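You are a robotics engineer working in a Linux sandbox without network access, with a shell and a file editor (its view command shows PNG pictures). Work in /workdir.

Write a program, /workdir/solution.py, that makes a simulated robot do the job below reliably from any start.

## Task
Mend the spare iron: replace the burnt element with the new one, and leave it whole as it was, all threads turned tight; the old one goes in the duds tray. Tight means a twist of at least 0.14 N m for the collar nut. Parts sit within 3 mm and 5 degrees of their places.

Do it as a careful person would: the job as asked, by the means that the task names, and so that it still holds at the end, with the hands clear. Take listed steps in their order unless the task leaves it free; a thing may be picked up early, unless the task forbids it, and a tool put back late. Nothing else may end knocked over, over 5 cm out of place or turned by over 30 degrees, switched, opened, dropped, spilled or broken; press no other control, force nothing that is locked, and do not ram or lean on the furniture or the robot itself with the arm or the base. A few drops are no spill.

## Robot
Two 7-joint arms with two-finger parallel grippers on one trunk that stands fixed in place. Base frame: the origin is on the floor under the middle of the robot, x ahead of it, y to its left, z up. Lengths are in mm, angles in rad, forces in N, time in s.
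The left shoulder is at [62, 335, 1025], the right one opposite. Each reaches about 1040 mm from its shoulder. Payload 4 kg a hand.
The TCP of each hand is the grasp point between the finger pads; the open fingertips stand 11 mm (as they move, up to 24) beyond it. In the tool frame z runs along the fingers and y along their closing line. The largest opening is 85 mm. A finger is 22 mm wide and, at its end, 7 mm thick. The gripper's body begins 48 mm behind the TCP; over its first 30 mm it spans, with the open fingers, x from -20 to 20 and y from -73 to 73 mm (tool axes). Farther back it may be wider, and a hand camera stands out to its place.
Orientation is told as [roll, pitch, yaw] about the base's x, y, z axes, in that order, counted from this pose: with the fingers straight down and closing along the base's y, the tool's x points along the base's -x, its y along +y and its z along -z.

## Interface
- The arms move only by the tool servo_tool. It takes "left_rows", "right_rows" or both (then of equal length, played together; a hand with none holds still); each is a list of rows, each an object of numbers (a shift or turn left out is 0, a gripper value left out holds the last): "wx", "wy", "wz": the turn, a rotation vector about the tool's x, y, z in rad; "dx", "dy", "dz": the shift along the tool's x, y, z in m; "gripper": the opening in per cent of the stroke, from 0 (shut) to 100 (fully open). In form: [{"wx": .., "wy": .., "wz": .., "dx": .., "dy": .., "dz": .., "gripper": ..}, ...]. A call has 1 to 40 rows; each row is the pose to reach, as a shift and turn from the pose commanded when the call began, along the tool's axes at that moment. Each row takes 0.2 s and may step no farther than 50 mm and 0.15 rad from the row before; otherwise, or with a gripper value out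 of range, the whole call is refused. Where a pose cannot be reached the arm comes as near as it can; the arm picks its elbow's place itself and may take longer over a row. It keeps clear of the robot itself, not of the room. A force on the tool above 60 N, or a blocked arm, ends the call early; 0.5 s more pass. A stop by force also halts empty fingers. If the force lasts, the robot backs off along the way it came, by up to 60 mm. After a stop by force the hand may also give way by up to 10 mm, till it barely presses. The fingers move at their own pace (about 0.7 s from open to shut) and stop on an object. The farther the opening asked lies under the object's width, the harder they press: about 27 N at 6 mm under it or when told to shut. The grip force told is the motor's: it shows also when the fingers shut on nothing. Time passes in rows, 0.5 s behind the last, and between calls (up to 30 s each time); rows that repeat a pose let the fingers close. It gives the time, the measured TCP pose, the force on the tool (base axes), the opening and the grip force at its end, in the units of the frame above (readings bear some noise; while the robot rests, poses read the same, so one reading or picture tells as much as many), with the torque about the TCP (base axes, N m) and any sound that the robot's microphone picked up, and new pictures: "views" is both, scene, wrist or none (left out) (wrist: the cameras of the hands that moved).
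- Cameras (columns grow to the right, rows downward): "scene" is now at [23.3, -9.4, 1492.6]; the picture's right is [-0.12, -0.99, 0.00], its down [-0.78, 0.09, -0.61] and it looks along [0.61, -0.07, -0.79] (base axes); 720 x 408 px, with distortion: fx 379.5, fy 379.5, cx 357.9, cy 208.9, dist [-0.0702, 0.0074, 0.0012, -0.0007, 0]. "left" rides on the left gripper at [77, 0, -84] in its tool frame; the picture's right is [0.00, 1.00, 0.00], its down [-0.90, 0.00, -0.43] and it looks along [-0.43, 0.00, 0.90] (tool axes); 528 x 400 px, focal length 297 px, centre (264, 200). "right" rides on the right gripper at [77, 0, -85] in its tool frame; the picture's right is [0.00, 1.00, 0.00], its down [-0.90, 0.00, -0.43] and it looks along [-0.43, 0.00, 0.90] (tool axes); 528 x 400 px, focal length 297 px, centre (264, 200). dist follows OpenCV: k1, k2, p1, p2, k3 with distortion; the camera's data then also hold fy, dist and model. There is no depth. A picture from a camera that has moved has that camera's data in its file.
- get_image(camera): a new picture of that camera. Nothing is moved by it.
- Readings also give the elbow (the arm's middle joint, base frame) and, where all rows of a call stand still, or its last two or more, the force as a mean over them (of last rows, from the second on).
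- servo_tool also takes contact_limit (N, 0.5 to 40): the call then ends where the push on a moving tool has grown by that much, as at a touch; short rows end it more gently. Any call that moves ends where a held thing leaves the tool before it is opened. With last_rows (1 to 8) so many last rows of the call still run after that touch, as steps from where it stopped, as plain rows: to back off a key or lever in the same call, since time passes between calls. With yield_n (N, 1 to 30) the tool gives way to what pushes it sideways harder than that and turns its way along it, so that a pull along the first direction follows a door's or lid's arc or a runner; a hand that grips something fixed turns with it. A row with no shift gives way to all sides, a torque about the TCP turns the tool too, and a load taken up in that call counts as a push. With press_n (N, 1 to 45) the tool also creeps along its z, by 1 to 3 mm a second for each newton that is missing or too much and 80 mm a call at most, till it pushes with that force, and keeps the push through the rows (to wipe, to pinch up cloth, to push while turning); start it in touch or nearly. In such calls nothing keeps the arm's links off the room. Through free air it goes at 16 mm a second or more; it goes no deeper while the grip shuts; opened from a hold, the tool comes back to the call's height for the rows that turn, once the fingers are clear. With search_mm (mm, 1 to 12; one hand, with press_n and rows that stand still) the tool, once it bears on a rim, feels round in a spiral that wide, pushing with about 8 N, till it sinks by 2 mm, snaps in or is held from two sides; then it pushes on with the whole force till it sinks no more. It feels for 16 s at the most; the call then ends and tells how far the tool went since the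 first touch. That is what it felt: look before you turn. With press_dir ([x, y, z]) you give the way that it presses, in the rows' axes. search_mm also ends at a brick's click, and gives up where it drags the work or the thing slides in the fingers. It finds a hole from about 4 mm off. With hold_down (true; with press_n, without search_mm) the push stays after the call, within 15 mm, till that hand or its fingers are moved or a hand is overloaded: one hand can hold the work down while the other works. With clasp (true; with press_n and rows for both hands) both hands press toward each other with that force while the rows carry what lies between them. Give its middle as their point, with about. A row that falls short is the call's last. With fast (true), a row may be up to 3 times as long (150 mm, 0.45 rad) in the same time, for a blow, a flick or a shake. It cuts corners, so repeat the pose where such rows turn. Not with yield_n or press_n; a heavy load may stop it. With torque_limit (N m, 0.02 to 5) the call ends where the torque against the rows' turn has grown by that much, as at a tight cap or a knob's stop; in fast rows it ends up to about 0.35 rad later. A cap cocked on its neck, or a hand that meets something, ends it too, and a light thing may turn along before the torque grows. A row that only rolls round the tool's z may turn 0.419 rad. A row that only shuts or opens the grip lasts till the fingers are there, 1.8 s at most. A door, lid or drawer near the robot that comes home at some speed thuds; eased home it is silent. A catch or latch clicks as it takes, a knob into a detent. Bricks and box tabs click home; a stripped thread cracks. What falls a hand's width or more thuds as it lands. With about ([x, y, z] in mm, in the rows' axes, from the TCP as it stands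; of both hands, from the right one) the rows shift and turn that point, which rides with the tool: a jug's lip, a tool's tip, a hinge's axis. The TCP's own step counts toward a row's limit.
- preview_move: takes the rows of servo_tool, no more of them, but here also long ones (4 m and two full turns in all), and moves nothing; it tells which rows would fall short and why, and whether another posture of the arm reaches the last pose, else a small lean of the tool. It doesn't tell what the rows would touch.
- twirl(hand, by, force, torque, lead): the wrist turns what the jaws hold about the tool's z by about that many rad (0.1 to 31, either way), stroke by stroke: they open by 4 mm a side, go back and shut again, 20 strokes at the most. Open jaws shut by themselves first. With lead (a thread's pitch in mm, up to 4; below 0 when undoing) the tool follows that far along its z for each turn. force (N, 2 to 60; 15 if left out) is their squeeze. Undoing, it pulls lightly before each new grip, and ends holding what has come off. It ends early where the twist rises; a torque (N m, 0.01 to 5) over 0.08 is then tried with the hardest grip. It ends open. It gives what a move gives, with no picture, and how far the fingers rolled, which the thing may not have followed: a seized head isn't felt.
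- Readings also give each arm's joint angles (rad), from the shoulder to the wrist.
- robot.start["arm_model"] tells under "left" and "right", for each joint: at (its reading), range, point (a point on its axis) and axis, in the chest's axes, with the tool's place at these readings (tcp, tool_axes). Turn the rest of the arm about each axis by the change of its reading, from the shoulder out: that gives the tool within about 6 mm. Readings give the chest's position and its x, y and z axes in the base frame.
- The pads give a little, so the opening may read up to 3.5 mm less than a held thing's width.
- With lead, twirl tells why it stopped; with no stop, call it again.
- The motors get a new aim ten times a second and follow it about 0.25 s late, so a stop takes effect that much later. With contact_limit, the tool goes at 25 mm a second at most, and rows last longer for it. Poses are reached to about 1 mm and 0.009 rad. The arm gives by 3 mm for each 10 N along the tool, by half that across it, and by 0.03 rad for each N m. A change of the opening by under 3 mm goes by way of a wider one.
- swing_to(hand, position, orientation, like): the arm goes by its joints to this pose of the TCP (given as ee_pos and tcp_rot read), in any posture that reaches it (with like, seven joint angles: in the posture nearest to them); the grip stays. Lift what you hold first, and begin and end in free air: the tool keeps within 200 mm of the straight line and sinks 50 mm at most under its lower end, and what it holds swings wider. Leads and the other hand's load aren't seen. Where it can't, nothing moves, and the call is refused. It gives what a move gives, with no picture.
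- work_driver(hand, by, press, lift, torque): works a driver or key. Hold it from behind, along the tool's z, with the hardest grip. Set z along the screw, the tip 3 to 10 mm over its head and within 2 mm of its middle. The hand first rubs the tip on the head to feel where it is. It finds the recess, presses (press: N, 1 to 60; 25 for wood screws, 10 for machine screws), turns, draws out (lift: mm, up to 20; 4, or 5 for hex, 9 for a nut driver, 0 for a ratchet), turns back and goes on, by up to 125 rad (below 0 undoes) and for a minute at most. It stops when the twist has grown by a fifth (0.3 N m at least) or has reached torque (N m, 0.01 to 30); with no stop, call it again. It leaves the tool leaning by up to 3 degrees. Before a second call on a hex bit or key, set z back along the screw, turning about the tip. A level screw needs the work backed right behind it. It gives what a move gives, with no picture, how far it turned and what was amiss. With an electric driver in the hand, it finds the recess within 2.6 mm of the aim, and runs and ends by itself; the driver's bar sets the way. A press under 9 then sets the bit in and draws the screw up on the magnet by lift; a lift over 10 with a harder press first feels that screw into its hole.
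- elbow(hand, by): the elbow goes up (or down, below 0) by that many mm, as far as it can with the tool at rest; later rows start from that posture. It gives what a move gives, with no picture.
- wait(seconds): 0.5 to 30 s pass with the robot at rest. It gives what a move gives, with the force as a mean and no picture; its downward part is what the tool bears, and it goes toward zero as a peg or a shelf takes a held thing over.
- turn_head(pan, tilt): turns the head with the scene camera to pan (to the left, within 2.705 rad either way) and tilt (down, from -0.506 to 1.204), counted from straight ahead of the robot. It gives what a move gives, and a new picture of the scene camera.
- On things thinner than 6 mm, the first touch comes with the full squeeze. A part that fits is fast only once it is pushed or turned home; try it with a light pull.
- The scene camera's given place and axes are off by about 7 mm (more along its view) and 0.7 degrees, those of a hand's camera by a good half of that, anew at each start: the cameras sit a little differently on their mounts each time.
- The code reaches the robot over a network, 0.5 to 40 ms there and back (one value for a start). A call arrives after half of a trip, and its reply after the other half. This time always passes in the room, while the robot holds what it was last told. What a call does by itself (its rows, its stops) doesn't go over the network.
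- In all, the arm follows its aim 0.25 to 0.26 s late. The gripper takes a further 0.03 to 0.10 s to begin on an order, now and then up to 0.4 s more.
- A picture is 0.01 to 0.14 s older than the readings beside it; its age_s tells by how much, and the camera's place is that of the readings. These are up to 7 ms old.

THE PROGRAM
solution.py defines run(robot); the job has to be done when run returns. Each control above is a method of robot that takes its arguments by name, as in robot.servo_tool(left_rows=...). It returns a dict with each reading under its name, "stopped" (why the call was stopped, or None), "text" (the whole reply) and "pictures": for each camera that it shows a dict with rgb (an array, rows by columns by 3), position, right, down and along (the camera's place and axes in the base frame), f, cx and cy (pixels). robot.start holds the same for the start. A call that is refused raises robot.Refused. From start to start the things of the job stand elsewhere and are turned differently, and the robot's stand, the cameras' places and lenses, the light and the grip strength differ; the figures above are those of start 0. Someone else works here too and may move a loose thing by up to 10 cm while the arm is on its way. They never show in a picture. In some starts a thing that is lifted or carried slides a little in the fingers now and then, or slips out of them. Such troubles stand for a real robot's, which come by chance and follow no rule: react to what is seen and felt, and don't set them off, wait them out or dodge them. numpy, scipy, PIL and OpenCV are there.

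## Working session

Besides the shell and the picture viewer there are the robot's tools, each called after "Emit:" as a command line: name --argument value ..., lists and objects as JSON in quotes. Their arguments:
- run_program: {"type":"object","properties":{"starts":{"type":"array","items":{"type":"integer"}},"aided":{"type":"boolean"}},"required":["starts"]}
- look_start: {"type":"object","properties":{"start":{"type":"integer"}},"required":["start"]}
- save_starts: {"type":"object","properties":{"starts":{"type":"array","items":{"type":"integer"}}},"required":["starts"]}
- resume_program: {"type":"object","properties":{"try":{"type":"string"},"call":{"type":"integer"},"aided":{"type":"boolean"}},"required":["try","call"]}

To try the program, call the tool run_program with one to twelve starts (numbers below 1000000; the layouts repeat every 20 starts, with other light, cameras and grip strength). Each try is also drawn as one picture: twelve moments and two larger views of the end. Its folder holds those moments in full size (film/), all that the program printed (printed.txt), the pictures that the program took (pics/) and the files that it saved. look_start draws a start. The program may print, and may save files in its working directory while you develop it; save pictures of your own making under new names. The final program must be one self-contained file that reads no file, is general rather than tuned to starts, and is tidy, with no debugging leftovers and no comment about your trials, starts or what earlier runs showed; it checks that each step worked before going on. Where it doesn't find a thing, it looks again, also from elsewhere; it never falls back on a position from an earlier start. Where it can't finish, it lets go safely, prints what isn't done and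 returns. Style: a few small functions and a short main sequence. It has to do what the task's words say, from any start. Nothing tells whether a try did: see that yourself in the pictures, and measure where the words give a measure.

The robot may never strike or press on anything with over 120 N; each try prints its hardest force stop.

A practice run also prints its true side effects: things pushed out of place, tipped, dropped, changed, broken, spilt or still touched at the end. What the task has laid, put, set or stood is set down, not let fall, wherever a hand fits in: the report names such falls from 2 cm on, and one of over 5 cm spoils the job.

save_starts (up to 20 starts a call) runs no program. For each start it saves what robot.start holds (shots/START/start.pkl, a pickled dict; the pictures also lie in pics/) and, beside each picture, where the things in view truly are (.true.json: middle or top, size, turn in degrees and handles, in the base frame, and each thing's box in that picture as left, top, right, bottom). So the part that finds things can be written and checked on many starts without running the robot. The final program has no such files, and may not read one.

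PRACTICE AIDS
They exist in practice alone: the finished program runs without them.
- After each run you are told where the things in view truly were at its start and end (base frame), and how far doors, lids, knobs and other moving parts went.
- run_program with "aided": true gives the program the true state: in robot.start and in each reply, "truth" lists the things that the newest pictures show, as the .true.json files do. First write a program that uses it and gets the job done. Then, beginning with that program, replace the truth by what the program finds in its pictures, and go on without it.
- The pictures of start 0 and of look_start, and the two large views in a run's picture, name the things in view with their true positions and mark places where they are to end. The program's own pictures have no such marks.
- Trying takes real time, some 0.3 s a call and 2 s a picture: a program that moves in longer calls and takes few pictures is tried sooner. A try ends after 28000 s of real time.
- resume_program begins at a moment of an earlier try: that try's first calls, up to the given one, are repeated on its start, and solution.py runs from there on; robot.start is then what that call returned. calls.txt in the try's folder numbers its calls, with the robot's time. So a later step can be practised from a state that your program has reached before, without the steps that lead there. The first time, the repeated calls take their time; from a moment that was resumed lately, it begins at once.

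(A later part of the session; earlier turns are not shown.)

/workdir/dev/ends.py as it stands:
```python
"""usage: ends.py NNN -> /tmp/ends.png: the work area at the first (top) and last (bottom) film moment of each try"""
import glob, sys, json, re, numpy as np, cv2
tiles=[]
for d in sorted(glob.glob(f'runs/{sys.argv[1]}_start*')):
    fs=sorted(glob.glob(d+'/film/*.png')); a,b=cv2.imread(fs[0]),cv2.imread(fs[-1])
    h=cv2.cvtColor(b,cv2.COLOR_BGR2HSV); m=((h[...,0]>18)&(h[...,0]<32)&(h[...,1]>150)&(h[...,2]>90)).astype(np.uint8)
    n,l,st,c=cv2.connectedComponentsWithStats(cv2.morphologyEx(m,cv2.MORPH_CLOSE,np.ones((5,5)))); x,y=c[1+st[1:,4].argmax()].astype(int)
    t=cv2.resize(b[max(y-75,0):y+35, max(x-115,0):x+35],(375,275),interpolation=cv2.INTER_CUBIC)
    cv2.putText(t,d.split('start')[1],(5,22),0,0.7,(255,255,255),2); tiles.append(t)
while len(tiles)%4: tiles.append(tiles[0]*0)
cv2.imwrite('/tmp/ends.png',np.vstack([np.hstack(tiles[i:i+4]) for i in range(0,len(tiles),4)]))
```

Emit:
run_program --starts '[4100,17321,58002,90443,123464,250005,377706,480047,612348,799989]'

```text
start 4100: the program ran to its end; ended at 506 s after 286 calls; force stops 0; side effects: none; picture: runs/049_start4100/film.png
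truly, at the start (base frame, mm): hollow copper bit middle [550.0, -5.0, 964.0], turned -90.0 degrees; steel barrel middle [550.0, -5.0, 945.0], turned -90.0 degrees; new element middle [444.0, 117.0, 819.0], turned -91.0 degrees; collar nut middle [550.0, -5.0, 913.0], turned -90.0 degrees; duds top [513.0, -166.0, 784.0], turned -68.0 degrees; duds tray middle [513.0, -166.0, 792.0], turned -68.0 degrees; spare iron stand middle [550.0, -5.0, 847.0], turned -90.0 degrees; iron parts block middle [524.0, 116.0, 797.0], turned -91.0 degrees
truly, at the end (base frame, mm): hollow copper bit middle [550.0, -5.0, 964.0], turned -89.0 degrees; steel barrel middle [550.0, -5.0, 945.0], turned -87.0 degrees; collar nut middle [550.0, -5.0, 913.0], turned -47.0 degrees; burnt element middle [520.0, -168.0, 790.0], turned 86.0 degrees; duds top [513.0, -166.0, 784.0], turned -68.0 degrees; scrap tray middle [705.0, -600.0, 791.0], turned -90.0 degrees; solid-core lead middle [730.0, -464.0, 782.0], turned 4.0 degrees; solid-core lead middle [730.0, -442.0, 782.0], turned -1.0 degrees
truly, parts that move: parts scale tare button slides from 0 (shut) to 2 (open) mm: -0 at the start, -0 to -0 on the way, -0 at the end; left table drawer slides from 0 (shut) to 320 (open) mm: 0 at the start, 0 to 0 on the way, 0 at the end
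The iron is mended.

start 17321: the program ran to its end; ended at 518 s after 291 calls; force stops 0; side effects: none; picture: runs/049_start17321/film.png
truly, at the start (base frame, mm): hollow copper bit middle [450.0, -5.0, 964.0], turned -90.0 degrees; steel barrel middle [450.0, -5.0, 945.0], turned -90.0 degrees; new element middle [345.0, 93.0, 819.0], turned -85.0 degrees; collar nut middle [450.0, -5.0, 913.0], turned -90.0 degrees; duds top [456.0, -151.0, 784.0], turned -96.0 degrees; iron parts block middle [424.0, 101.0, 797.0], turned -85.0 degrees; duds tray middle [456.0, -151.0, 792.0], turned -96.0 degrees; spare iron stand middle [450.0, -5.0, 847.0], turned -90.0 degrees
truly, at the end (base frame, mm): hollow copper bit middle [450.0, -5.0, 964.0], turned -91.0 degrees; steel barrel middle [450.0, -5.0, 945.0], turned -93.0 degrees; collar nut middle [450.0, -5.0, 913.0], turned -45.0 degrees; burnt element middle [463.0, -160.0, 790.0], turned -88.0 degrees; duds top [456.0, -151.0, 784.0], turned -96.0 degrees; scrap tray middle [605.0, -600.0, 791.0], turned -90.0 degrees; solid-core lead middle [630.0, -464.0, 782.0], turned 4.0 degrees; solid-core lead middle [630.0, -442.0, 782.0], turned -1.0 degrees; solid-core lead middle [630.0, -420.0, 782.0], turned -6.0 degrees; test key middle [725.0, -592.0, 816.0], slid to -0.0 (shut 0.0, open 2.0); flux brush middle [634.0, -364.0, 784.0], turned 3.0 degrees; parts scale tare button middle [586.0, -300.0, 799.0], slid to -0.0 (shut 0.0, open 2.0); plug tester middle [745.0, -555.0, 799.0], turned -90.0 degrees; left table drawer middle [503.0, -540.0, 671.0], slid to 0.0 (shut 0.0, open 320.0)
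truly, parts that move: test key slides from 0 (shut) to 2 (open) mm: -0 at the start, -0 to -0 on the way, -0 at the end; parts scale tare button slides from 0 (shut) to 2 (open) mm: -0 at the start, -0 to -0 on the way, -0 at the end; left table drawer slides from 0 (shut) to 320 (open) mm: 0 at the start, 0 to 0 on the way, 0 at the end
The iron is mended.

start 58002: the program ran to its end; ended at 513 s after 288 calls; force stops 0; side effects: none; picture: runs/049_start58002/film.png
truly, at the start (base frame, mm): hollow copper bit middle [500.0, -5.0, 964.0], turned -90.0 degrees; steel barrel middle [500.0, -5.0, 945.0], turned -90.0 degrees; new element middle [414.0, 156.0, 819.0], turned -94.0 degrees; collar nut middle [500.0, -5.0, 913.0], turned -90.0 degrees; duds top [493.0, -152.0, 784.0], turned -64.0 degrees; duds tray middle [493.0, -152.0, 792.0], turned -64.0 degrees; spare iron stand middle [500.0, -5.0, 847.0], turned -90.0 degrees; iron parts block middle [494.0, 150.0, 797.0], turned -94.0 degrees; parts scale tare button middle [636.0, -300.0, 799.0], slid to -0.0 (shut 0.0, open 2.0); parts scale middle [722.0, -245.0, 789.0], turned -90.0 degrees
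truly, at the end (base frame, mm): hollow copper bit middle [500.0, -4.0, 964.0], turned -98.0 degrees; steel barrel middle [499.0, -4.0, 945.0], turned -91.0 degrees; collar nut middle [499.0, -4.0, 913.0], turned -51.0 degrees; burnt element middle [500.0, -147.0, 790.0], turned 85.0 degrees; duds top [493.0, -152.0, 784.0], turned -64.0 degrees; scrap tray middle [655.0, -600.0, 791.0], turned -90.0 degrees; solid-core lead middle [680.0, -464.0, 782.0], turned 4.0 degrees; solid-core lead middle [680.0, -442.0, 782.0], turned -1.0 degrees; solid-core lead middle [680.0, -420.0, 782.0], turned -6.0 degrees; test key middle [775.0, -592.0, 816.0], slid to -0.0 (shut 0.0, open 2.0); flux brush middle [684.0, -364.0, 784.0], turned 3.0 degrees; parts scale tare button middle [636.0, -300.0, 799.0], slid to -0.0 (shut 0.0, open 2.0); left table drawer middle [553.0, -540.0, 671.0], slid to 0.0 (shut 0.0, open 320.0)
truly, parts that move: parts scale tare button slides from 0 (shut) to 2 (open) mm: -0 at the start, -0 to -0 on the way, -0 at the end; test key slides from 0 (shut) to 2 (open) mm: -0 at the start, -0 to -0 on the way, -0 at the end; left table drawer slides from 0 (shut) to 320 (open) mm: 0 at the start, 0 to 0 on the way, 0 at the end
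The iron is mended.

start 90443: the program ran to its end; ended at 519 s after 290 calls; force stops 0; side effects: none; picture: runs/049_start90443/film.png
truly, at the start (base frame, mm): hollow copper bit middle [400.0, -105.0, 964.0], turned -90.0 degrees; steel barrel middle [400.0, -105.0, 945.0], turned -90.0 degrees; new element middle [300.0, 40.0, 819.0], turned -81.0 degrees; collar nut middle [400.0, -105.0, 913.0], turned -90.0 degrees; duds top [408.0, -260.0, 784.0], turned -77.0 degrees; duds tray middle [408.0, -260.0, 792.0], turned -77.0 degrees; parts scale tare button middle [536.0, -400.0, 799.0], slid to -0.0 (shut 0.0, open 2.0); iron parts block middle [379.0, 53.0, 797.0], turned -81.0 degrees; parts scale middle [622.0, -345.0, 789.0], turned -90.0 degrees; spare iron stand middle [400.0, -105.0, 847.0], turned -90.0 degrees; flux brush middle [584.0, -464.0, 784.0], turned 3.0 degrees; solid-core lead middle [580.0, -520.0, 782.0], turned -6.0 degrees; solid-core lead middle [580.0, -542.0, 782.0], turned -1.0 degrees; solid-core lead middle [580.0, -564.0, 782.0], turned 4.0 degrees
truly, at the end (base frame, mm): steel barrel middle [400.0, -106.0, 945.0], turned -96.0 degrees; collar nut middle [400.0, -105.0, 913.0], turned -48.0 degrees; burnt element middle [415.0, -252.0, 790.0], turned 77.0 degrees; duds top [408.0, -260.0, 784.0], turned -77.0 degrees; solid-core lead middle [580.0, -564.0, 782.0], turned 4.0 degrees; solid-core lead middle [580.0, -542.0, 782.0], turned -1.0 degrees; solid-core lead middle [580.0, -520.0, 782.0], turned -6.0 degrees; flux brush middle [584.0, -464.0, 784.0], turned 3.0 degrees; scrap tray middle [555.0, -700.0, 791.0], turned -90.0 degrees; test key middle [675.0, -692.0, 816.0], slid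 to -0.0 (shut 0.0, open 2.0); plug tester middle [695.0, -655.0, 799.0], turned -90.0 degrees; parts scale middle [622.0, -345.0, 789.0], turned -90.0 degrees; duds tray middle [408.0, -260.0, 792.0], turned -77.0 degrees; left table drawer middle [452.0, -640.0, 671.0], slid to 0.0 (shut 0.0, open 320.0)
truly, parts that move: parts scale tare button slides from 0 (shut) to 2 (open) mm: -0 at the start, -0 to -0 on the way, -0 at the end; test key slides from 0 (shut) to 2 (open) mm: -0 at the start, -0 to -0 on the way, -0 at the end; left table drawer slides from 0 (shut) to 320 (open) mm: 0 at the start, 0 to 0 on the way, 0 at the end
The iron is mended.

start 123464: the program ran to its end; ended at 511 s after 285 calls; force stops 0; side effects: none; picture: runs/049_start123464/film.png
truly, at the start (base frame, mm): hollow copper bit middle [500.0, 45.0, 964.0], turned -90.0 degrees; steel barrel middle [500.0, 45.0, 945.0], turned -90.0 degrees; new element middle [419.0, 214.0, 819.0], turned -99.0 degrees; collar nut middle [500.0, 45.0, 913.0], turned -90.0 degrees; duds top [498.0, -129.0, 784.0], turned -123.0 degrees; iron parts block middle [498.0, 202.0, 797.0], turned -99.0 degrees; spare iron stand middle [500.0, 45.0, 847.0], turned -90.0 degrees; duds tray middle [498.0, -129.0, 792.0], turned -123.0 degrees
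truly, at the end (base frame, mm): hollow copper bit middle [500.0, 45.0, 964.0], turned -87.0 degrees; steel barrel middle [500.0, 45.0, 945.0], turned -87.0 degrees; collar nut middle [500.0, 45.0, 913.0], turned -51.0 degrees; burnt element middle [508.0, -130.0, 790.0], turned 31.0 degrees; duds top [498.0, -129.0, 784.0], turned -123.0 degrees; scrap tray middle [655.0, -550.0, 791.0], turned -90.0 degrees; solid-core lead middle [680.0, -414.0, 782.0], turned 4.0 degrees; solid-core lead middle [680.0, -392.0, 782.0], turned -1.0 degrees; test key middle [775.0, -542.0, 816.0], slid to -0.0 (shut 0.0, open 2.0); solid-core lead middle [680.0, -370.0, 782.0], turned -6.0 degrees; left table drawer middle [553.0, -490.0, 671.0], slid to 0.0 (shut 0.0, open 320.0)
truly, parts that move: test key slides from 0 (shut) to 2 (open) mm: -0 at the start, -0 to -0 on the way, -0 at the end; left table drawer slides from 0 (shut) to 320 (open) mm: 0 at the start, 0 to 0 on the way, 0 at the end; parts scale tare button slides from 0 (shut) to 2 (open) mm: -0 at the start, -0 to -0 on the way, -0 at the end
The iron is mended.

start 250005: the program ran to its end; ended at 529 s after 300 calls; force stops 0; side effects: none; picture: runs/049_start250005/film.png
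truly, at the start (base frame, mm): hollow copper bit middle [500.0, -55.0, 964.0], turned -90.0 degrees; steel barrel middle [500.0, -55.0, 945.0], turned -90.0 degrees; new element middle [414.0, 63.0, 819.0], turned -93.0 degrees; collar nut middle [500.0, -55.0, 913.0], turned -90.0 degrees; duds top [492.0, -204.0, 784.0], turned -114.0 degrees; iron parts block middle [494.0, 59.0, 797.0], turned -93.0 degrees; spare iron stand middle [500.0, -55.0, 847.0], turned -90.0 degrees
truly, at the end (base frame, mm): hollow copper bit middle [500.0, -55.0, 964.0], turned -89.0 degrees; steel barrel middle [500.0, -55.0, 945.0], turned -85.0 degrees; collar nut middle [500.0, -55.0, 913.0], turned -44.0 degrees; burnt element middle [504.0, -208.0, 790.0], turned 47.0 degrees; duds top [492.0, -204.0, 784.0], turned -114.0 degrees; scrap tray middle [655.0, -650.0, 791.0], turned -90.0 degrees; solid-core lead middle [680.0, -514.0, 782.0], turned 4.0 degrees; solid-core lead middle [680.0, -492.0, 782.0], turned -1.0 degrees; solid-core lead middle [680.0, -470.0, 782.0], turned -6.0 degrees; parts scale tare button middle [636.0, -350.0, 799.0], slid to -0.0 (shut 0.0, open 2.0); flux brush middle [684.0, -414.0, 784.0], turned 3.0 degrees; test key middle [775.0, -642.0, 816.0], slid to -0.0 (shut 0.0, open 2.0); left table drawer middle [553.0, -590.0, 671.0], slid to 0.0 (shut 0.0, open 320.0)
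truly, parts that move: parts scale tare button slides from 0 (shut) to 2 (open) mm: -0 at the start, -0 to -0 on the way, -0 at the end; test key slides from 0 (shut) to 2 (open) mm: -0 at the start, -0 to -0 on the way, -0 at the end; left table drawer slides from 0 (shut) to 320 (open) mm: 0 at the start, 0 to 0 on the way, 0 at the end
The iron is mended.

start 377706: the program ran to its end; ended at 527 s after 289 calls; force stops 0; side effects: none; picture: runs/049_start377706/film.png
truly, at the start (base frame, mm): hollow copper bit middle [450.0, -105.0, 964.0], turned -90.0 degrees; steel barrel middle [450.0, -105.0, 945.0], turned -90.0 degrees; new element middle [375.0, 10.0, 819.0], turned -85.0 degrees; collar nut middle [450.0, -105.0, 913.0], turned -90.0 degrees; duds top [440.0, -259.0, 784.0], turned -70.0 degrees; iron parts block middle [455.0, 16.0, 797.0], turned -85.0 degrees; spare iron stand middle [450.0, -105.0, 847.0], turned -90.0 degrees; duds tray middle [440.0, -259.0, 792.0], turned -70.0 degrees
truly, at the end (base frame, mm): hollow copper bit middle [450.0, -105.0, 964.0], turned -92.0 degrees; steel barrel middle [450.0, -105.0, 945.0], turned -91.0 degrees; collar nut middle [450.0, -105.0, 913.0], turned -48.0 degrees; burnt element middle [445.0, -258.0, 790.0], turned 84.0 degrees; duds top [440.0, -259.0, 784.0], turned -70.0 degrees; solid-core lead middle [630.0, -564.0, 782.0], turned 4.0 degrees; solid-core lead middle [630.0, -542.0, 782.0], turned -1.0 degrees; parts scale tare button middle [586.0, -400.0, 799.0], slid to -0.0 (shut 0.0, open 2.0); solid-core lead middle [630.0, -520.0, 782.0], turned -6.0 degrees; flux brush middle [634.0, -464.0, 784.0], turned 3.0 degrees; scrap tray middle [605.0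, -700.0, 791.0], turned -90.0 degrees; test key middle [725.0, -692.0, 816.0], slid to -0.0 (shut 0.0, open 2.0); plug tester middle [745.0, -655.0, 799.0], turned -90.0 degrees; duds tray middle [440.0, -259.0, 792.0], turned -70.0 degrees; parts scale middle [672.0, -345.0, 789.0], turned -90.0 degrees; left table drawer middle [502.0, -640.0, 671.0], slid to 0.0 (shut 0.0, open 320.0)
truly, parts that move: parts scale tare button slides from 0 (shut) to 2 (open) mm: -0 at the start, -0 to -0 on the way, -0 at the end; test key slides from 0 (shut) to 2 (open) mm: -0 at the start, -0 to -0 on the way, -0 at the end; left table drawer slides from 0 (shut) to 320 (open) mm: 0 at the start, 0 to 0 on the way, 0 at the end
The iron is mended.

start 480047: the program ran to its end; ended at 513 s after 287 calls; force stops 0; side effects: none; picture: runs/049_start480047/film.png
truly, at the start (base frame, mm): hollow copper bit middle [500.0, -5.0, 964.0], turned -90.0 degrees; steel barrel middle [500.0, -5.0, 945.0], turned -90.0 degrees; new element middle [399.0, 121.0, 819.0], turned -76.0 degrees; collar nut middle [500.0, -5.0, 913.0], turned -90.0 degrees; duds top [492.0, -143.0, 784.0], turned -76.0 degrees; duds tray middle [492.0, -143.0, 792.0], turned -76.0 degrees; spare iron stand middle [500.0, -5.0, 847.0], turned -90.0 degrees; iron parts block middle [477.0, 140.0, 797.0], turned -76.0 degrees; parts scale tare button middle [636.0, -300.0, 799.0], slid to -0.0 (shut 0.0, open 2.0); parts scale middle [722.0, -245.0, 789.0], turned -90.0 degrees
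truly, at the end (base frame, mm): hollow copper bit middle [500.0, -5.0, 964.0], turned -91.0 degrees; steel barrel middle [501.0, -5.0, 945.0], turned -89.0 degrees; collar nut middle [500.0, -5.0, 913.0], turned -49.0 degrees; burnt element middle [502.0, -142.0, 790.0], turned 80.0 degrees; duds top [492.0, -143.0, 784.0], turned -76.0 degrees; scrap tray middle [655.0, -600.0, 791.0], turned -90.0 degrees; solid-core lead middle [680.0, -464.0, 782.0], turned 4.0 degrees; solid-core lead middle [680.0, -442.0, 782.0], turned -1.0 degrees; test key middle [775.0, -592.0, 816.0], slid to -0.0 (shut 0.0, open 2.0); flux brush middle [684.0, -364.0, 784.0], turned 3.0 degrees; parts scale tare button middle [636.0, -300.0, 799.0], slid to -0.0 (shut 0.0, open 2.0); left table drawer middle [553.0, -540.0, 671.0], slid to 0.0 (shut 0.0, open 320.0)
truly, parts that move: parts scale tare button slides from 0 (shut) to 2 (open) mm: -0 at the start, -0 to -0 on the way, -0 at the end; test key slides from 0 (shut) to 2 (open) mm: -0 at the start, -0 to -0 on the way, -0 at the end; left table drawer slides from 0 (shut) to 320 (open) mm: 0 at the start, 0 to 0 on the way, 0 at the end
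The iron is mended.

start 612348: the program ran to its end; ended at 510 s after 289 calls; force stops 0; side effects: none; picture: runs/049_start612348/film.png
truly, at the start (base frame, mm): hollow copper bit middle [550.0, 45.0, 964.0], turned -90.0 degrees; steel barrel middle [550.0, 45.0, 945.0], turned -90.0 degrees; new element middle [449.0, 160.0, 819.0], turned -92.0 degrees; collar nut middle [550.0, 45.0, 913.0], turned -90.0 degrees; duds top [503.0, -118.0, 784.0], turned -108.0 degrees; duds tray middle [503.0, -118.0, 792.0], turned -108.0 degrees; spare iron stand middle [550.0, 45.0, 847.0], turned -90.0 degrees
truly, at the end (base frame, mm): steel barrel middle [550.0, 46.0, 945.0], turned -89.0 degrees; collar nut middle [550.0, 45.0, 913.0], turned -54.0 degrees; burnt element middle [513.0, -117.0, 790.0], turned 45.0 degrees; duds top [503.0, -118.0, 784.0], turned -108.0 degrees; scrap tray middle [705.0, -550.0, 791.0], turned -90.0 degrees
truly, parts that move: parts scale tare button slides from 0 (shut) to 2 (open) mm: -0 at the start, -0 to -0 on the way, -0 at the end; left table drawer slides from 0 (shut) to 320 (open) mm: 0 at the start, 0 to 0 on the way, 0 at the end
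The iron is mended.

start 799989: the program ran to its end; ended at 525 s after 295 calls; force stops 0; side effects: none; picture: runs/049_start799989/film.png
truly, at the start (base frame, mm): hollow copper bit middle [500.0, -5.0, 964.0], turned -90.0 degrees; steel barrel middle [500.0, -5.0, 945.0], turned -90.0 degrees; new element middle [401.0, 148.0, 819.0], turned -99.0 degrees; collar nut middle [500.0, -5.0, 913.0], turned -90.0 degrees; duds top [479.0, -162.0, 784.0], turned -114.0 degrees; duds tray middle [479.0, -162.0, 792.0], turned -114.0 degrees; iron parts block middle [480.0, 136.0, 797.0], turned -99.0 degrees; spare iron stand middle [500.0, -5.0, 847.0], turned -90.0 degrees; parts scale tare button middle [636.0, -300.0, 799.0], slid to -0.0 (shut 0.0, open 2.0)
truly, at the end (base frame, mm): hollow copper bit middle [500.0, -5.0, 964.0], turned -90.0 degrees; steel barrel middle [500.0, -5.0, 945.0], turned -88.0 degrees; collar nut middle [500.0, -5.0, 913.0], turned -48.0 degrees; burnt element middle [484.0, -166.0, 790.0], turned 34.0 degrees; duds top [478.0, -162.0, 784.0], turned -114.0 degrees; scrap tray middle [655.0, -600.0, 791.0], turned -90.0 degrees; solid-core lead middle [680.0, -464.0, 782.0], turned 4.0 degrees; solid-core lead middle [680.0, -442.0, 782.0], turned -1.0 degrees; solid-core lead middle [680.0, -420.0, 782.0], turned -6.0 degrees; test key middle [775.0, -592.0, 816.0], slid to -0.0 (shut 0.0, open 2.0); flux brush middle [684.0, -364.0, 784.0], turned 3.0 degrees; parts scale tare button middle [636.0, -300.0, 799.0], slid to -0.0 (shut 0.0, open 2.0); left table drawer middle [553.0, -540.0, 671.0], slid to 0.0 (shut 0.0, open 320.0)
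truly, parts that move: parts scale tare button slides from 0 (shut) to 2 (open) mm: -0 at the start, -0 to -0 on the way, -0 at the end; test key slides from 0 (shut) to 2 (open) mm: -0 at the start, -0 to -0 on the way, -0 at the end; left table drawer slides from 0 (shut) to 320 (open) mm: 0 at the start, 0 to 0 on the way, 0 at the end
The iron is mended.
```

```bash
cd /workdir; cmp solution.py dev/final_v7.py && echo "solution = v7"; python dev/ends.py 049
```

```text
solution = v7
```

View /tmp/ends.png

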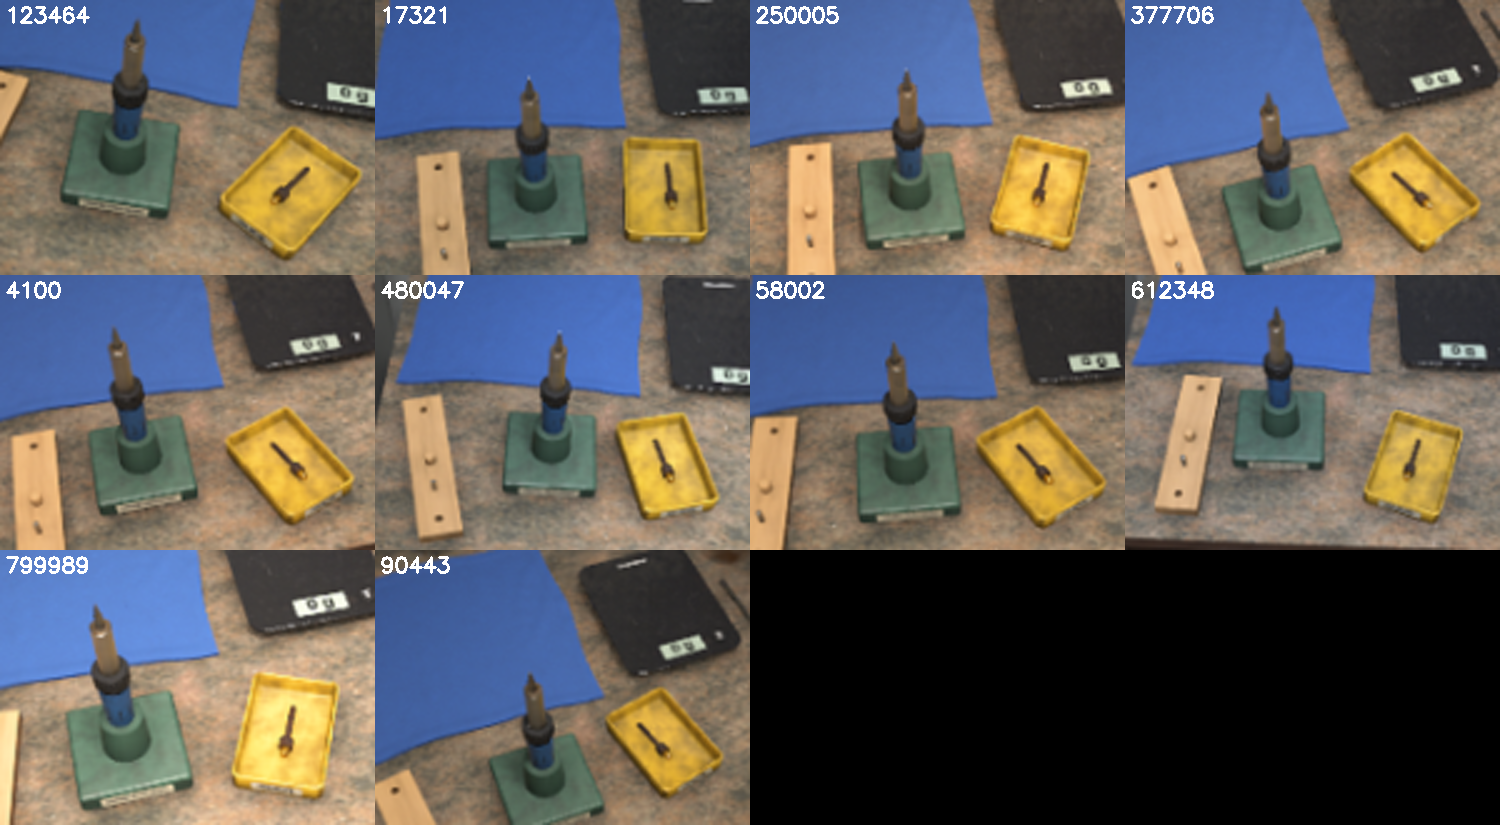

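Emit:
run_program --starts '[2210,33331,71072,145293,208814,333355,456776,567897,700018,987659]'

```text
start 2210: the program ran to its end; ended at 539 s after 300 calls; force stops 0; side effects: none; picture: runs/050_start2210/film.png
truly, at the start (base frame, mm): hollow copper bit middle [450.0, -105.0, 964.0], turned -90.0 degrees; steel barrel middle [450.0, -105.0, 945.0], turned -90.0 degrees; new element middle [362.0, 63.0, 819.0], turned -91.0 degrees; collar nut middle [450.0, -105.0, 913.0], turned -90.0 degrees; duds top [415.0, -273.0, 784.0], turned -91.0 degrees; iron parts block middle [442.0, 61.0, 797.0], turned -91.0 degrees; spare iron stand middle [450.0, -105.0, 847.0], turned -90.0 degrees; duds tray middle [415.0, -273.0, 792.0], turned -91.0 degrees; bench rag middle [723.0, -66.0, 783.0], its own corners [[557.0, 103.0, 784.0], [555.0, -220.0, 783.0], [878.0, -229.0, 784.0], [880.0, 95.0, 783.0]], 100% lying open
truly, at the end (base frame, mm): hollow copper bit middle [450.0, -105.0, 964.0], turned -90.0 degrees; steel barrel middle [450.0, -104.0, 945.0], turned -89.0 degrees; collar nut middle [450.0, -105.0, 913.0], turned -47.0 degrees; burnt element middle [428.0, -272.0, 790.0], turned 65.0 degrees; duds top [415.0, -273.0, 784.0], turned -91.0 degrees; solid-core lead middle [630.0, -564.0, 782.0], turned 4.0 degrees; solid-core lead middle [630.0, -542.0, 782.0], turned -1.0 degrees; parts scale tare button middle [586.0, -400.0, 799.0], slid to -0.0 (shut 0.0, open 2.0); solid-core lead middle [630.0, -520.0, 782.0], turned -6.0 degrees; flux brush middle [634.0, -464.0, 784.0], turned 3.0 degrees; scrap tray middle [605.0, -700.0, 791.0], turned -90.0 degrees; test key middle [725.0, -692.0, 816.0], slid to -0.0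 (shut 0.0, open 2.0); duds tray middle [415.0, -273.0, 792.0], turned -91.0 degrees; plug tester middle [745.0, -655.0, 799.0], turned -90.0 degrees; parts scale middle [672.0, -345.0, 789.0], turned -90.0 degrees; left table drawer middle [502.0, -640.0, 671.0], slid to 0.0 (shut 0.0, open 320.0)
truly, parts that move: parts scale tare button slides from 0 (shut) to 2 (open) mm: -0 at the start, -0 to -0 on the way, -0 at the end; test key slides from 0 (shut) to 2 (open) mm: -0 at the start, -0 to -0 on the way, -0 at the end; left table drawer slides from 0 (shut) to 320 (open) mm: 0 at the start, 0 to 0 on the way, 0 at the end
The iron is mended.

start 33331: the program ran to its end; ended at 570 s after 314 calls; force stops 0; side effects: none; picture: runs/050_start33331/film.png
truly, at the start (base frame, mm): hollow copper bit middle [550.0, 95.0, 964.0], turned -90.0 degrees; steel barrel middle [550.0, 95.0, 945.0], turned -90.0 degrees; new element middle [446.0, 263.0, 819.0], turned -97.0 degrees; collar nut middle [550.0, 95.0, 913.0], turned -90.0 degrees; duds top [499.0, -52.0, 784.0], turned -84.0 degrees; duds tray middle [499.0, -52.0, 792.0], turned -84.0 degrees; spare iron stand middle [550.0, 95.0, 847.0], turned -90.0 degrees; parts scale tare button middle [686.0, -200.0, 799.0], slid to -0.0 (shut 0.0, open 2.0); parts scale middle [772.0, -145.0, 789.0], turned -90.0 degrees; iron parts block middle [526.0, 253.0, 797.0], turned -97.0 degrees
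truly, at the end (base frame, mm): steel barrel middle [551.0, 95.0, 945.0], turned -89.0 degrees; collar nut middle [550.0, 95.0, 913.0], turned -50.0 degrees; burnt element middle [511.0, -50.0, 790.0], turned 69.0 degrees; duds top [499.0, -52.0, 784.0], turned -84.0 degrees; scrap tray middle [705.0, -500.0, 791.0], turned -90.0 degrees; iron parts block middle [527.0, 253.0, 797.0], turned -97.0 degrees
truly, parts that move: parts scale tare button slides from 0 (shut) to 2 (open) mm: -0 at the start, -0 to -0 on the way, -0 at the end; left table drawer slides from 0 (shut) to 320 (open) mm: 0 at the start, 0 to 0 on the way, 0 at the end
The iron is mended.

start 71072: the program ran to its end; ended at 558 s after 292 calls; force stops 0; side effects: none; picture: runs/050_start71072/film.png
truly, at the start (base frame, mm): hollow copper bit middle [450.0, 95.0, 964.0], turned -90.0 degrees; steel barrel middle [450.0, 95.0, 945.0], turned -90.0 degrees; new element middle [359.0, 239.0, 819.0], turned -86.0 degrees; collar nut middle [450.0, 95.0, 913.0], turned -90.0 degrees; duds top [422.0, -68.0, 784.0], turned -101.0 degrees; iron parts block middle [439.0, 245.0, 797.0], turned -86.0 degrees; duds tray middle [422.0, -68.0, 792.0], turned -101.0 degrees; spare iron stand middle [450.0, 95.0, 847.0], turned -90.0 degrees; parts scale tare button middle [586.0, -200.0, 799.0], slid to -0.0 (shut 0.0, open 2.0)
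truly, at the end (base frame, mm): steel barrel middle [450.0, 95.0, 945.0], turned -91.0 degrees; collar nut middle [450.0, 95.0, 913.0], turned -57.0 degrees; burnt element middle [429.0, -72.0, 790.0], turned 71.0 degrees; duds top [422.0, -68.0, 784.0], turned -101.0 degrees; scrap tray middle [605.0, -500.0, 791.0], turned -90.0 degrees; test key middle [725.0, -492.0, 816.0], slid to -0.0 (shut 0.0, open 2.0); solid-core lead middle [630.0, -364.0, 782.0], turned 4.0 degrees; solid-core lead middle [630.0, -342.0, 782.0], turned -1.0 degrees; plug tester middle [745.0, -455.0, 799.0], turned -90.0 degrees; solid-core lead middle [630.0, -320.0, 782.0], turned -6.0 degrees; iron parts block middle [438.0, 247.0, 797.0], turned -86.0 degrees; left table drawer middle [503.0, -440.0, 671.0], slid to 0.0 (shut 0.0, open 320.0)
truly, parts that move: parts scale tare button slides from 0 (shut) to 2 (open) mm: -0 at the start, -0 to -0 on the way, -0 at the end; test key slides from 0 (shut) to 2 (open) mm: -0 at the start, -0 to -0 on the way, -0 at the end; left table drawer slides from 0 (shut) to 320 (open) mm: 0 at the start, 0 to 0 on the way, 0 at the end
The iron is mended.

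start 145293: the program ran to its end; ended at 525 s after 297 calls; force stops 0; side effects: none; picture: runs/050_start145293/film.png
truly, at the start (base frame, mm): hollow copper bit middle [500.0, -5.0, 964.0], turned -90.0 degrees; steel barrel middle [500.0, -5.0, 945.0], turned -90.0 degrees; new element middle [421.0, 125.0, 819.0], turned -86.0 degrees; collar nut middle [500.0, -5.0, 913.0], turned -90.0 degrees; duds top [479.0, -167.0, 784.0], turned -83.0 degrees; duds tray middle [479.0, -167.0, 792.0], turned -83.0 degrees; spare iron stand middle [500.0, -5.0, 847.0], turned -90.0 degrees; parts scale tare button middle [636.0, -300.0, 799.0], slid to -0.0 (shut 0.0, open 2.0); iron parts block middle [501.0, 131.0, 797.0], turned -86.0 degrees
truly, at the end (base frame, mm): steel barrel middle [500.0, -5.0, 945.0], turned -93.0 degrees; collar nut middle [500.0, -5.0, 913.0], turned -47.0 degrees; burnt element middle [485.0, -168.0, 790.0], turned 69.0 degrees; duds top [479.0, -167.0, 784.0], turned -83.0 degrees; scrap tray middle [655.0, -600.0, 791.0], turned -90.0 degrees; solid-core lead middle [680.0, -464.0, 782.0], turned 4.0 degrees; flux brush middle [684.0, -364.0, 784.0], turned 3.0 degrees; left table drawer middle [553.0, -540.0, 671.0], slid to 0.0 (shut 0.0, open 320.0)
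truly, parts that move: parts scale tare button slides from 0 (shut) to 2 (open) mm: -0 at the start, -0 to -0 on the way, -0 at the end; test key slides from 0 (shut) to 2 (open) mm: -0 at the start, -0 to -0 on the way, -0 at the end; left table drawer slides from 0 (shut) to 320 (open) mm: 0 at the start, 0 to 0 on the way, 0 at the end
The iron is mended.

start 208814: the program ran to its end; ended at 522 s after 292 calls; force stops 0; side effects: none; picture: runs/050_start208814/film.png
truly, at the start (base frame, mm): hollow copper bit middle [400.0, -55.0, 964.0], turned -90.0 degrees; steel barrel middle [400.0, -55.0, 945.0], turned -90.0 degrees; new element middle [298.0, 116.0, 819.0], turned -94.0 degrees; collar nut middle [400.0, -55.0, 913.0], turned -90.0 degrees; duds top [393.0, -236.0, 784.0], turned -88.0 degrees; iron parts block middle [378.0, 110.0, 797.0], turned -94.0 degrees; spare iron stand middle [400.0, -55.0, 847.0], turned -90.0 degrees; duds tray middle [393.0, -236.0, 792.0], turned -88.0 degrees
truly, at the end (base frame, mm): hollow copper bit middle [400.0, -55.0, 964.0], turned -89.0 degrees; steel barrel middle [400.0, -55.0, 945.0], turned -79.0 degrees; collar nut middle [400.0, -55.0, 913.0], turned -47.0 degrees; burnt element middle [401.0, -234.0, 790.0], turned 64.0 degrees; duds top [393.0, -236.0, 784.0], turned -88.0 degrees; scrap tray middle [555.0, -650.0, 791.0], turned -90.0 degrees; solid-core lead middle [580.0, -514.0, 782.0], turned 4.0 degrees; solid-core lead middle [580.0, -492.0, 782.0], turned -1.0 degrees; solid-core lead middle [580.0, -470.0, 782.0], turned -6.0 degrees; test key middle [675.0, -642.0, 816.0], slid to -0.0 (shut 0.0, open 2.0); flux brush middle [584.0, -414.0, 784.0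], turned 3.0 degrees; parts scale tare button middle [536.0, -350.0, 799.0], slid to -0.0 (shut 0.0, open 2.0); plug tester middle [695.0, -605.0, 799.0], turned -90.0 degrees; left table drawer middle [453.0, -590.0, 671.0], slid to 0.0 (shut 0.0, open 320.0); parts scale middle [622.0, -295.0, 789.0], turned -90.0 degrees
truly, parts that move: test key slides from 0 (shut) to 2 (open) mm: -0 at the start, -0 to -0 on the way, -0 at the end; parts scale tare button slides from 0 (shut) to 2 (open) mm: -0 at the start, -0 to -0 on the way, -0 at the end; left table drawer slides from 0 (shut) to 320 (open) mm: 0 at the start, 0 to 0 on the way, 0 at the end
The iron is mended.

start 333355: the program ran to its end; ended at 511 s after 284 calls; force stops 0; side effects: none; picture: runs/050_start333355/film.png
truly, at the start (base frame, mm): hollow copper bit middle [550.0, -5.0, 964.0], turned -90.0 degrees; steel barrel middle [550.0, -5.0, 945.0], turned -90.0 degrees; new element middle [475.0, 108.0, 819.0], turned -90.0 degrees; collar nut middle [550.0, -5.0, 913.0], turned -90.0 degrees; duds top [560.0, -149.0, 784.0], turned -99.0 degrees; duds tray middle [560.0, -149.0, 792.0], turned -99.0 degrees; spare iron stand middle [550.0, -5.0, 847.0], turned -90.0 degrees; parts scale tare button middle [686.0, -300.0, 799.0], slid to -0.0 (shut 0.0, open 2.0)
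truly, at the end (base frame, mm): steel barrel middle [550.0, -4.0, 945.0], turned -90.0 degrees; collar nut middle [550.0, -5.0, 913.0], turned -46.0 degrees; burnt element middle [571.0, -150.0, 790.0], turned 53.0 degrees; duds top [560.0, -150.0, 784.0], turned -99.0 degrees; scrap tray middle [705.0, -600.0, 791.0], turned -90.0 degrees; solid-core lead middle [730.0, -464.0, 782.0], turned 4.0 degrees; solid-core lead middle [730.0, -442.0, 782.0], turned -1.0 degrees; solid-core lead middle [730.0, -420.0, 782.0], turned -6.0 degrees
truly, parts that move: parts scale tare button slides from 0 (shut) to 2 (open) mm: -0 at the start, -0 to -0 on the way, -0 at the end; left table drawer slides from 0 (shut) to 320 (open) mm: 0 at the start, 0 to 0 on the way, 0 at the end
The iron is mended.

start 456776: the program ran to its end; ended at 540 s after 298 calls; force stops 0; side effects: none; picture: runs/050_start456776/film.png
truly, at the start (base frame, mm): hollow copper bit middle [400.0, -55.0, 964.0], turned -90.0 degrees; steel barrel middle [400.0, -55.0, 945.0], turned -90.0 degrees; new element middle [300.0, 79.0, 819.0], turned -102.0 degrees; collar nut middle [400.0, -55.0, 913.0], turned -90.0 degrees; duds top [361.0, -220.0, 784.0], turned -89.0 degrees; iron parts block middle [379.0, 62.0, 797.0], turned -102.0 degrees; spare iron stand middle [400.0, -55.0, 847.0], turned -90.0 degrees; duds tray middle [361.0, -220.0, 792.0], turned -89.0 degrees; parts scale tare button middle [536.0, -350.0, 799.0], slid to -0.0 (shut 0.0, open 2.0)
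truly, at the end (base frame, mm): hollow copper bit middle [400.0, -55.0, 964.0], turned -90.0 degrees; steel barrel middle [399.0, -54.0, 945.0], turned -90.0 degrees; collar nut middle [400.0, -55.0, 913.0], turned -49.0 degrees; burnt element middle [371.0, -217.0, 790.0], turned 61.0 degrees; duds top [361.0, -220.0, 784.0], turned -89.0 degrees; scrap tray middle [555.0, -650.0, 791.0], turned -90.0 degrees; solid-core lead middle [580.0, -514.0, 782.0], turned 4.0 degrees; solid-core lead middle [580.0, -492.0, 782.0], turned -1.0 degrees; solid-core lead middle [580.0, -470.0, 782.0], turned -6.0 degrees; test key middle [675.0, -642.0, 816.0], slid to -0.0 (shut 0.0, open 2.0); flux brush middle [584.0, -414.0, 784.0], turned 3.0 degrees; parts scale tare button middle [536.0, -350.0, 799.0], slid to -0.0 (shut 0.0, open 2.0); plug tester middle [695.0, -605.0, 799.0], turned -90.0 degrees; left table drawer middle [453.0, -590.0, 671.0], slid to 0.0 (shut 0.0, open 320.0); parts scale middle [622.0, -295.0, 789.0], turned -90.0 degrees
truly, parts that move: parts scale tare button slides from 0 (shut) to 2 (open) mm: -0 at the start, -0 to -0 on the way, -0 at the end; test key slides from 0 (shut) to 2 (open) mm: -0 at the start, -0 to -0 on the way, -0 at the end; left table drawer slides from 0 (shut) to 320 (open) mm: 0 at the start, 0 to 0 on the way, 0 at the end
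The iron is mended.

start 567897: the program ran to its end; ended at 577 s after 324 calls; force stops 0; side effects: none; picture: runs/050_start567897/film.png
truly, at the start (base frame, mm): hollow copper bit middle [400.0, 95.0, 964.0], turned -90.0 degrees; steel barrel middle [400.0, 95.0, 945.0], turned -90.0 degrees; new element middle [325.0, 191.0, 819.0], turned -88.0 degrees; collar nut middle [400.0, 95.0, 913.0], turned -90.0 degrees; duds top [365.0, -41.0, 784.0], turned -111.0 degrees; duds tray middle [365.0, -41.0, 792.0], turned -111.0 degrees; spare iron stand middle [400.0, 95.0, 847.0], turned -90.0 degrees; parts scale tare button middle [536.0, -200.0, 799.0], slid to -0.0 (shut 0.0, open 2.0); iron parts block middle [405.0, 193.0, 797.0], turned -88.0 degrees; parts scale middle [622.0, -145.0, 789.0], turned -90.0 degrees; flux brush middle [584.0, -264.0, 784.0], turned 3.0 degrees
truly, at the end (base frame, mm): hollow copper bit middle [400.0, 95.0, 964.0], turned -92.0 degrees; steel barrel middle [400.0, 95.0, 945.0], turned -89.0 degrees; collar nut middle [400.0, 95.0, 913.0], turned -60.0 degrees; burnt element middle [372.0, -42.0, 790.0], turned 60.0 degrees; duds top [365.0, -41.0, 784.0], turned -111.0 degrees; scrap tray middle [555.0, -500.0, 791.0], turned -90.0 degrees; test key middle [675.0, -492.0, 816.0], slid to -0.0 (shut 0.0, open 2.0); solid-core lead middle [580.0, -364.0, 782.0], turned 4.0 degrees; plug tester middle [695.0, -455.0, 799.0], turned -90.0 degrees; solid-core lead middle [580.0, -342.0, 782.0], turned -1.0 degrees; solid-core lead middle [580.0, -320.0, 782.0], turned -6.0 degrees; left table drawer middle [453.0, -440.0, 671.0], slid to 0.0 (shut 0.0, open 320.0)
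truly, parts that move: parts scale tare button slides from 0 (shut) to 2 (open) mm: -0 at the start, -0 to -0 on the way, -0 at the end; test key slides from 0 (shut) to 2 (open) mm: -0 at the start, -0 to -0 on the way, -0 at the end; left table drawer slides from 0 (shut) to 320 (open) mm: 0 at the start, 0 to 0 on the way, 0 at the end
The iron is mended.

start 700018: the program ran to its end; ended at 554 s after 292 calls; force stops 0; side effects: none; picture: runs/050_start700018/film.png
truly, at the start (base frame, mm): hollow copper bit middle [350.0, -5.0, 964.0], turned -90.0 degrees; steel barrel middle [350.0, -5.0, 945.0], turned -90.0 degrees; new element middle [275.0, 99.0, 819.0], turned -78.0 degrees; collar nut middle [350.0, -5.0, 913.0], turned -90.0 degrees; duds top [321.0, -172.0, 784.0], turned -120.0 degrees; iron parts block middle [354.0, 116.0, 797.0], turned -78.0 degrees; spare iron stand middle [350.0, -5.0, 847.0], turned -90.0 degrees; duds tray middle [321.0, -172.0, 792.0], turned -120.0 degrees; bench rag middle [623.0, 34.0, 783.0], its own corners [[457.0, 203.0, 784.0], [455.0, -120.0, 783.0], [778.0, -129.0, 784.0], [781.0, 195.0, 783.0]], 100% lying open; parts scale tare button middle [486.0, -300.0, 799.0], slid to -0.0 (shut 0.0, open 2.0)
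truly, at the end (base frame, mm): hollow copper bit middle [350.0, -5.0, 964.0], turned -91.0 degrees; steel barrel middle [350.0, -5.0, 945.0], turned -90.0 degrees; collar nut middle [350.0, -5.0, 913.0], turned -49.0 degrees; burnt element middle [329.0, -174.0, 790.0], turned 49.0 degrees; duds top [321.0, -172.0, 784.0], turned -120.0 degrees; scrap tray middle [505.0, -600.0, 791.0], turned -90.0 degrees; test key middle [625.0, -592.0, 816.0], slid to -0.0 (shut 0.0, open 2.0); solid-core lead middle [530.0, -464.0, 782.0], turned 4.0 degrees; solid-core lead middle [530.0, -442.0, 782.0], turned -1.0 degrees; solid-core lead middle [530.0, -420.0, 782.0], turned -6.0 degrees; plug tester middle [645.0, -555.0, 799.0], turned -90.0 degrees; flux brush middle [534.0, -364.0, 784.0], turned 3.0 degrees; parts scale tare button middle [486.0, -300.0, 799.0], slid to -0.0 (shut 0.0, open 2.0); left table drawer middle [403.0, -540.0, 671.0], slid to 0.0 (shut 0.0, open 320.0)
truly, parts that move: parts scale tare button slides from 0 (shut) to 2 (open) mm: -0 at the start, -0 to -0 on the way, -0 at the end; test key slides from 0 (shut) to 2 (open) mm: -0 at the start, -0 to -0 on the way, -0 at the end; left table drawer slides from 0 (shut) to 320 (open) mm: 0 at the start, 0 to 0 on the way, 0 at the end
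The iron is mended.

start 987659: the program ran to its end; ended at 521 s after 292 calls; force stops 0; side effects: none; picture: runs/050_start987659/film.png
truly, at the start (base frame, mm): hollow copper bit middle [450.0, -5.0, 964.0], turned -90.0 degrees; steel barrel middle [450.0, -5.0, 945.0], turned -90.0 degrees; new element middle [373.0, 97.0, 819.0], turned -79.0 degrees; collar nut middle [450.0, -5.0, 913.0], turned -90.0 degrees; duds top [431.0, -164.0, 784.0], turned -60.0 degrees; iron parts block middle [452.0, 112.0, 797.0], turned -79.0 degrees; spare iron stand middle [450.0, -5.0, 847.0], turned -90.0 degrees; duds tray middle [431.0, -164.0, 792.0], turned -60.0 degrees; bench rag middle [723.0, 34.0, 783.0], its own corners [[557.0, 203.0, 784.0], [555.0, -120.0, 783.0], [878.0, -129.0, 784.0], [881.0, 195.0, 783.0]], 100% lying open
truly, at the end (base frame, mm): steel barrel middle [450.0, -5.0, 945.0], turned -89.0 degrees; collar nut middle [450.0, -5.0, 913.0], turned -44.0 degrees; burnt element middle [443.0, -160.0, 790.0], turned 96.0 degrees; duds top [431.0, -164.0, 784.0], turned -60.0 degrees; scrap tray middle [605.0, -600.0, 791.0], turned -90.0 degrees; solid-core lead middle [630.0, -464.0, 782.0], turned 4.0 degrees; solid-core lead middle [630.0, -442.0, 782.0], turned -1.0 degrees; solid-core lead middle [630.0, -420.0, 782.0], turned -6.0 degrees; test key middle [725.0, -592.0, 816.0], slid to -0.0 (shut 0.0, open 2.0); flux brush middle [634.0, -364.0, 784.0], turned 3.0 degrees; parts scale tare button middle [586.0, -300.0, 799.0], slid to -0.0 (shut 0.0, open 2.0); plug tester middle [745.0, -555.0, 799.0], turned -90.0 degrees; left table drawer middle [503.0, -540.0, 671.0], slid to 0.0 (shut 0.0,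 open 320.0)
truly, parts that move: test key slides from 0 (shut) to 2 (open) mm: -0 at the start, -0 to -0 on the way, -0 at the end; parts scale tare button slides from 0 (shut) to 2 (open) mm: -0 at the start, -0 to -0 on the way, -0 at the end; left table drawer slides from 0 (shut) to 320 (open) mm: 0 at the start, 0 to 0 on the way, 0 at the end
The iron is mended.
```

```bash
cd /workdir; python dev/ends.py 050
cmp solution.py dev/final_v7.py && cmp solution.py runs/050_start2210/solution.py && cmp solution.py runs/049_start4100/solution.py && echo "solution.py is the file that was run"
grep -nE 'open\(|truth|pickle|json|import |print\(|#' solution.py; cat runs/049_*/printed.txt runs/050_*/printed.txt | sort | uniq -c; wc -l solution.py
```

```text
solution.py is the file that was run
6:import re
7:from collections import namedtuple
8:from contextlib import suppress
10:import cv2
11:import numpy as np
12:from scipy.ndimage import gaussian_filter1d
13:from scipy.optimize import least_squares
14:from scipy.spatial.transform import Rotation
21:# A seat: the height at which the seated part is gripped, how far above that the part lands
22:# if it is off centre, and how far it must rise to come clear.
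28:FREE_STRETCH = 45                # along the block
32:TIGHT = 0.19                     # N m, with a margin over the 0.14 asked for
33:NUT_TILT, SWING = 0.52, 1.4      # the hand leans so that its palm clears the bit
34:HOVER, CARRY = 130, 320          # a part that has slid to the fingertips still clears the bit
35:USUAL_BENCH = 780.0              # only to aim the first looks; the true height is measured
36:PALM, FINGERTIPS = 48, 24        # behind and beyond the TCP
49:# ---------------------------------------------------------------- geometry
86:# ---------------------------------------------------------------- seeing
93:        glare = self.rgb[..., 0] > 254      # there red is clipped: guess it from green
149:    if thing is STAND:      # the iron's blue handle tells it from other green things
235:# ---------------------------------------------------------------- moving
365:        view.hidden[235:] = True                            # the fingers
366:        view.hidden[178:, 225:303] |= bool(self.holding)    # and what they hold
370:# ---------------------------------------------------------------- the job
520:                break       # it has met nothing that would bear it
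570:                print(f'Trying again: {why}.')
723:                print(f'The {hand.side} hand is not clear: {why}.')
748:        print('The iron is mended.')
750:        print(f'Stopped: {why}. Not done: {"; ".join(name for name, _ in steps)}.')
     20 The iron is mended.
751 solution.py
```

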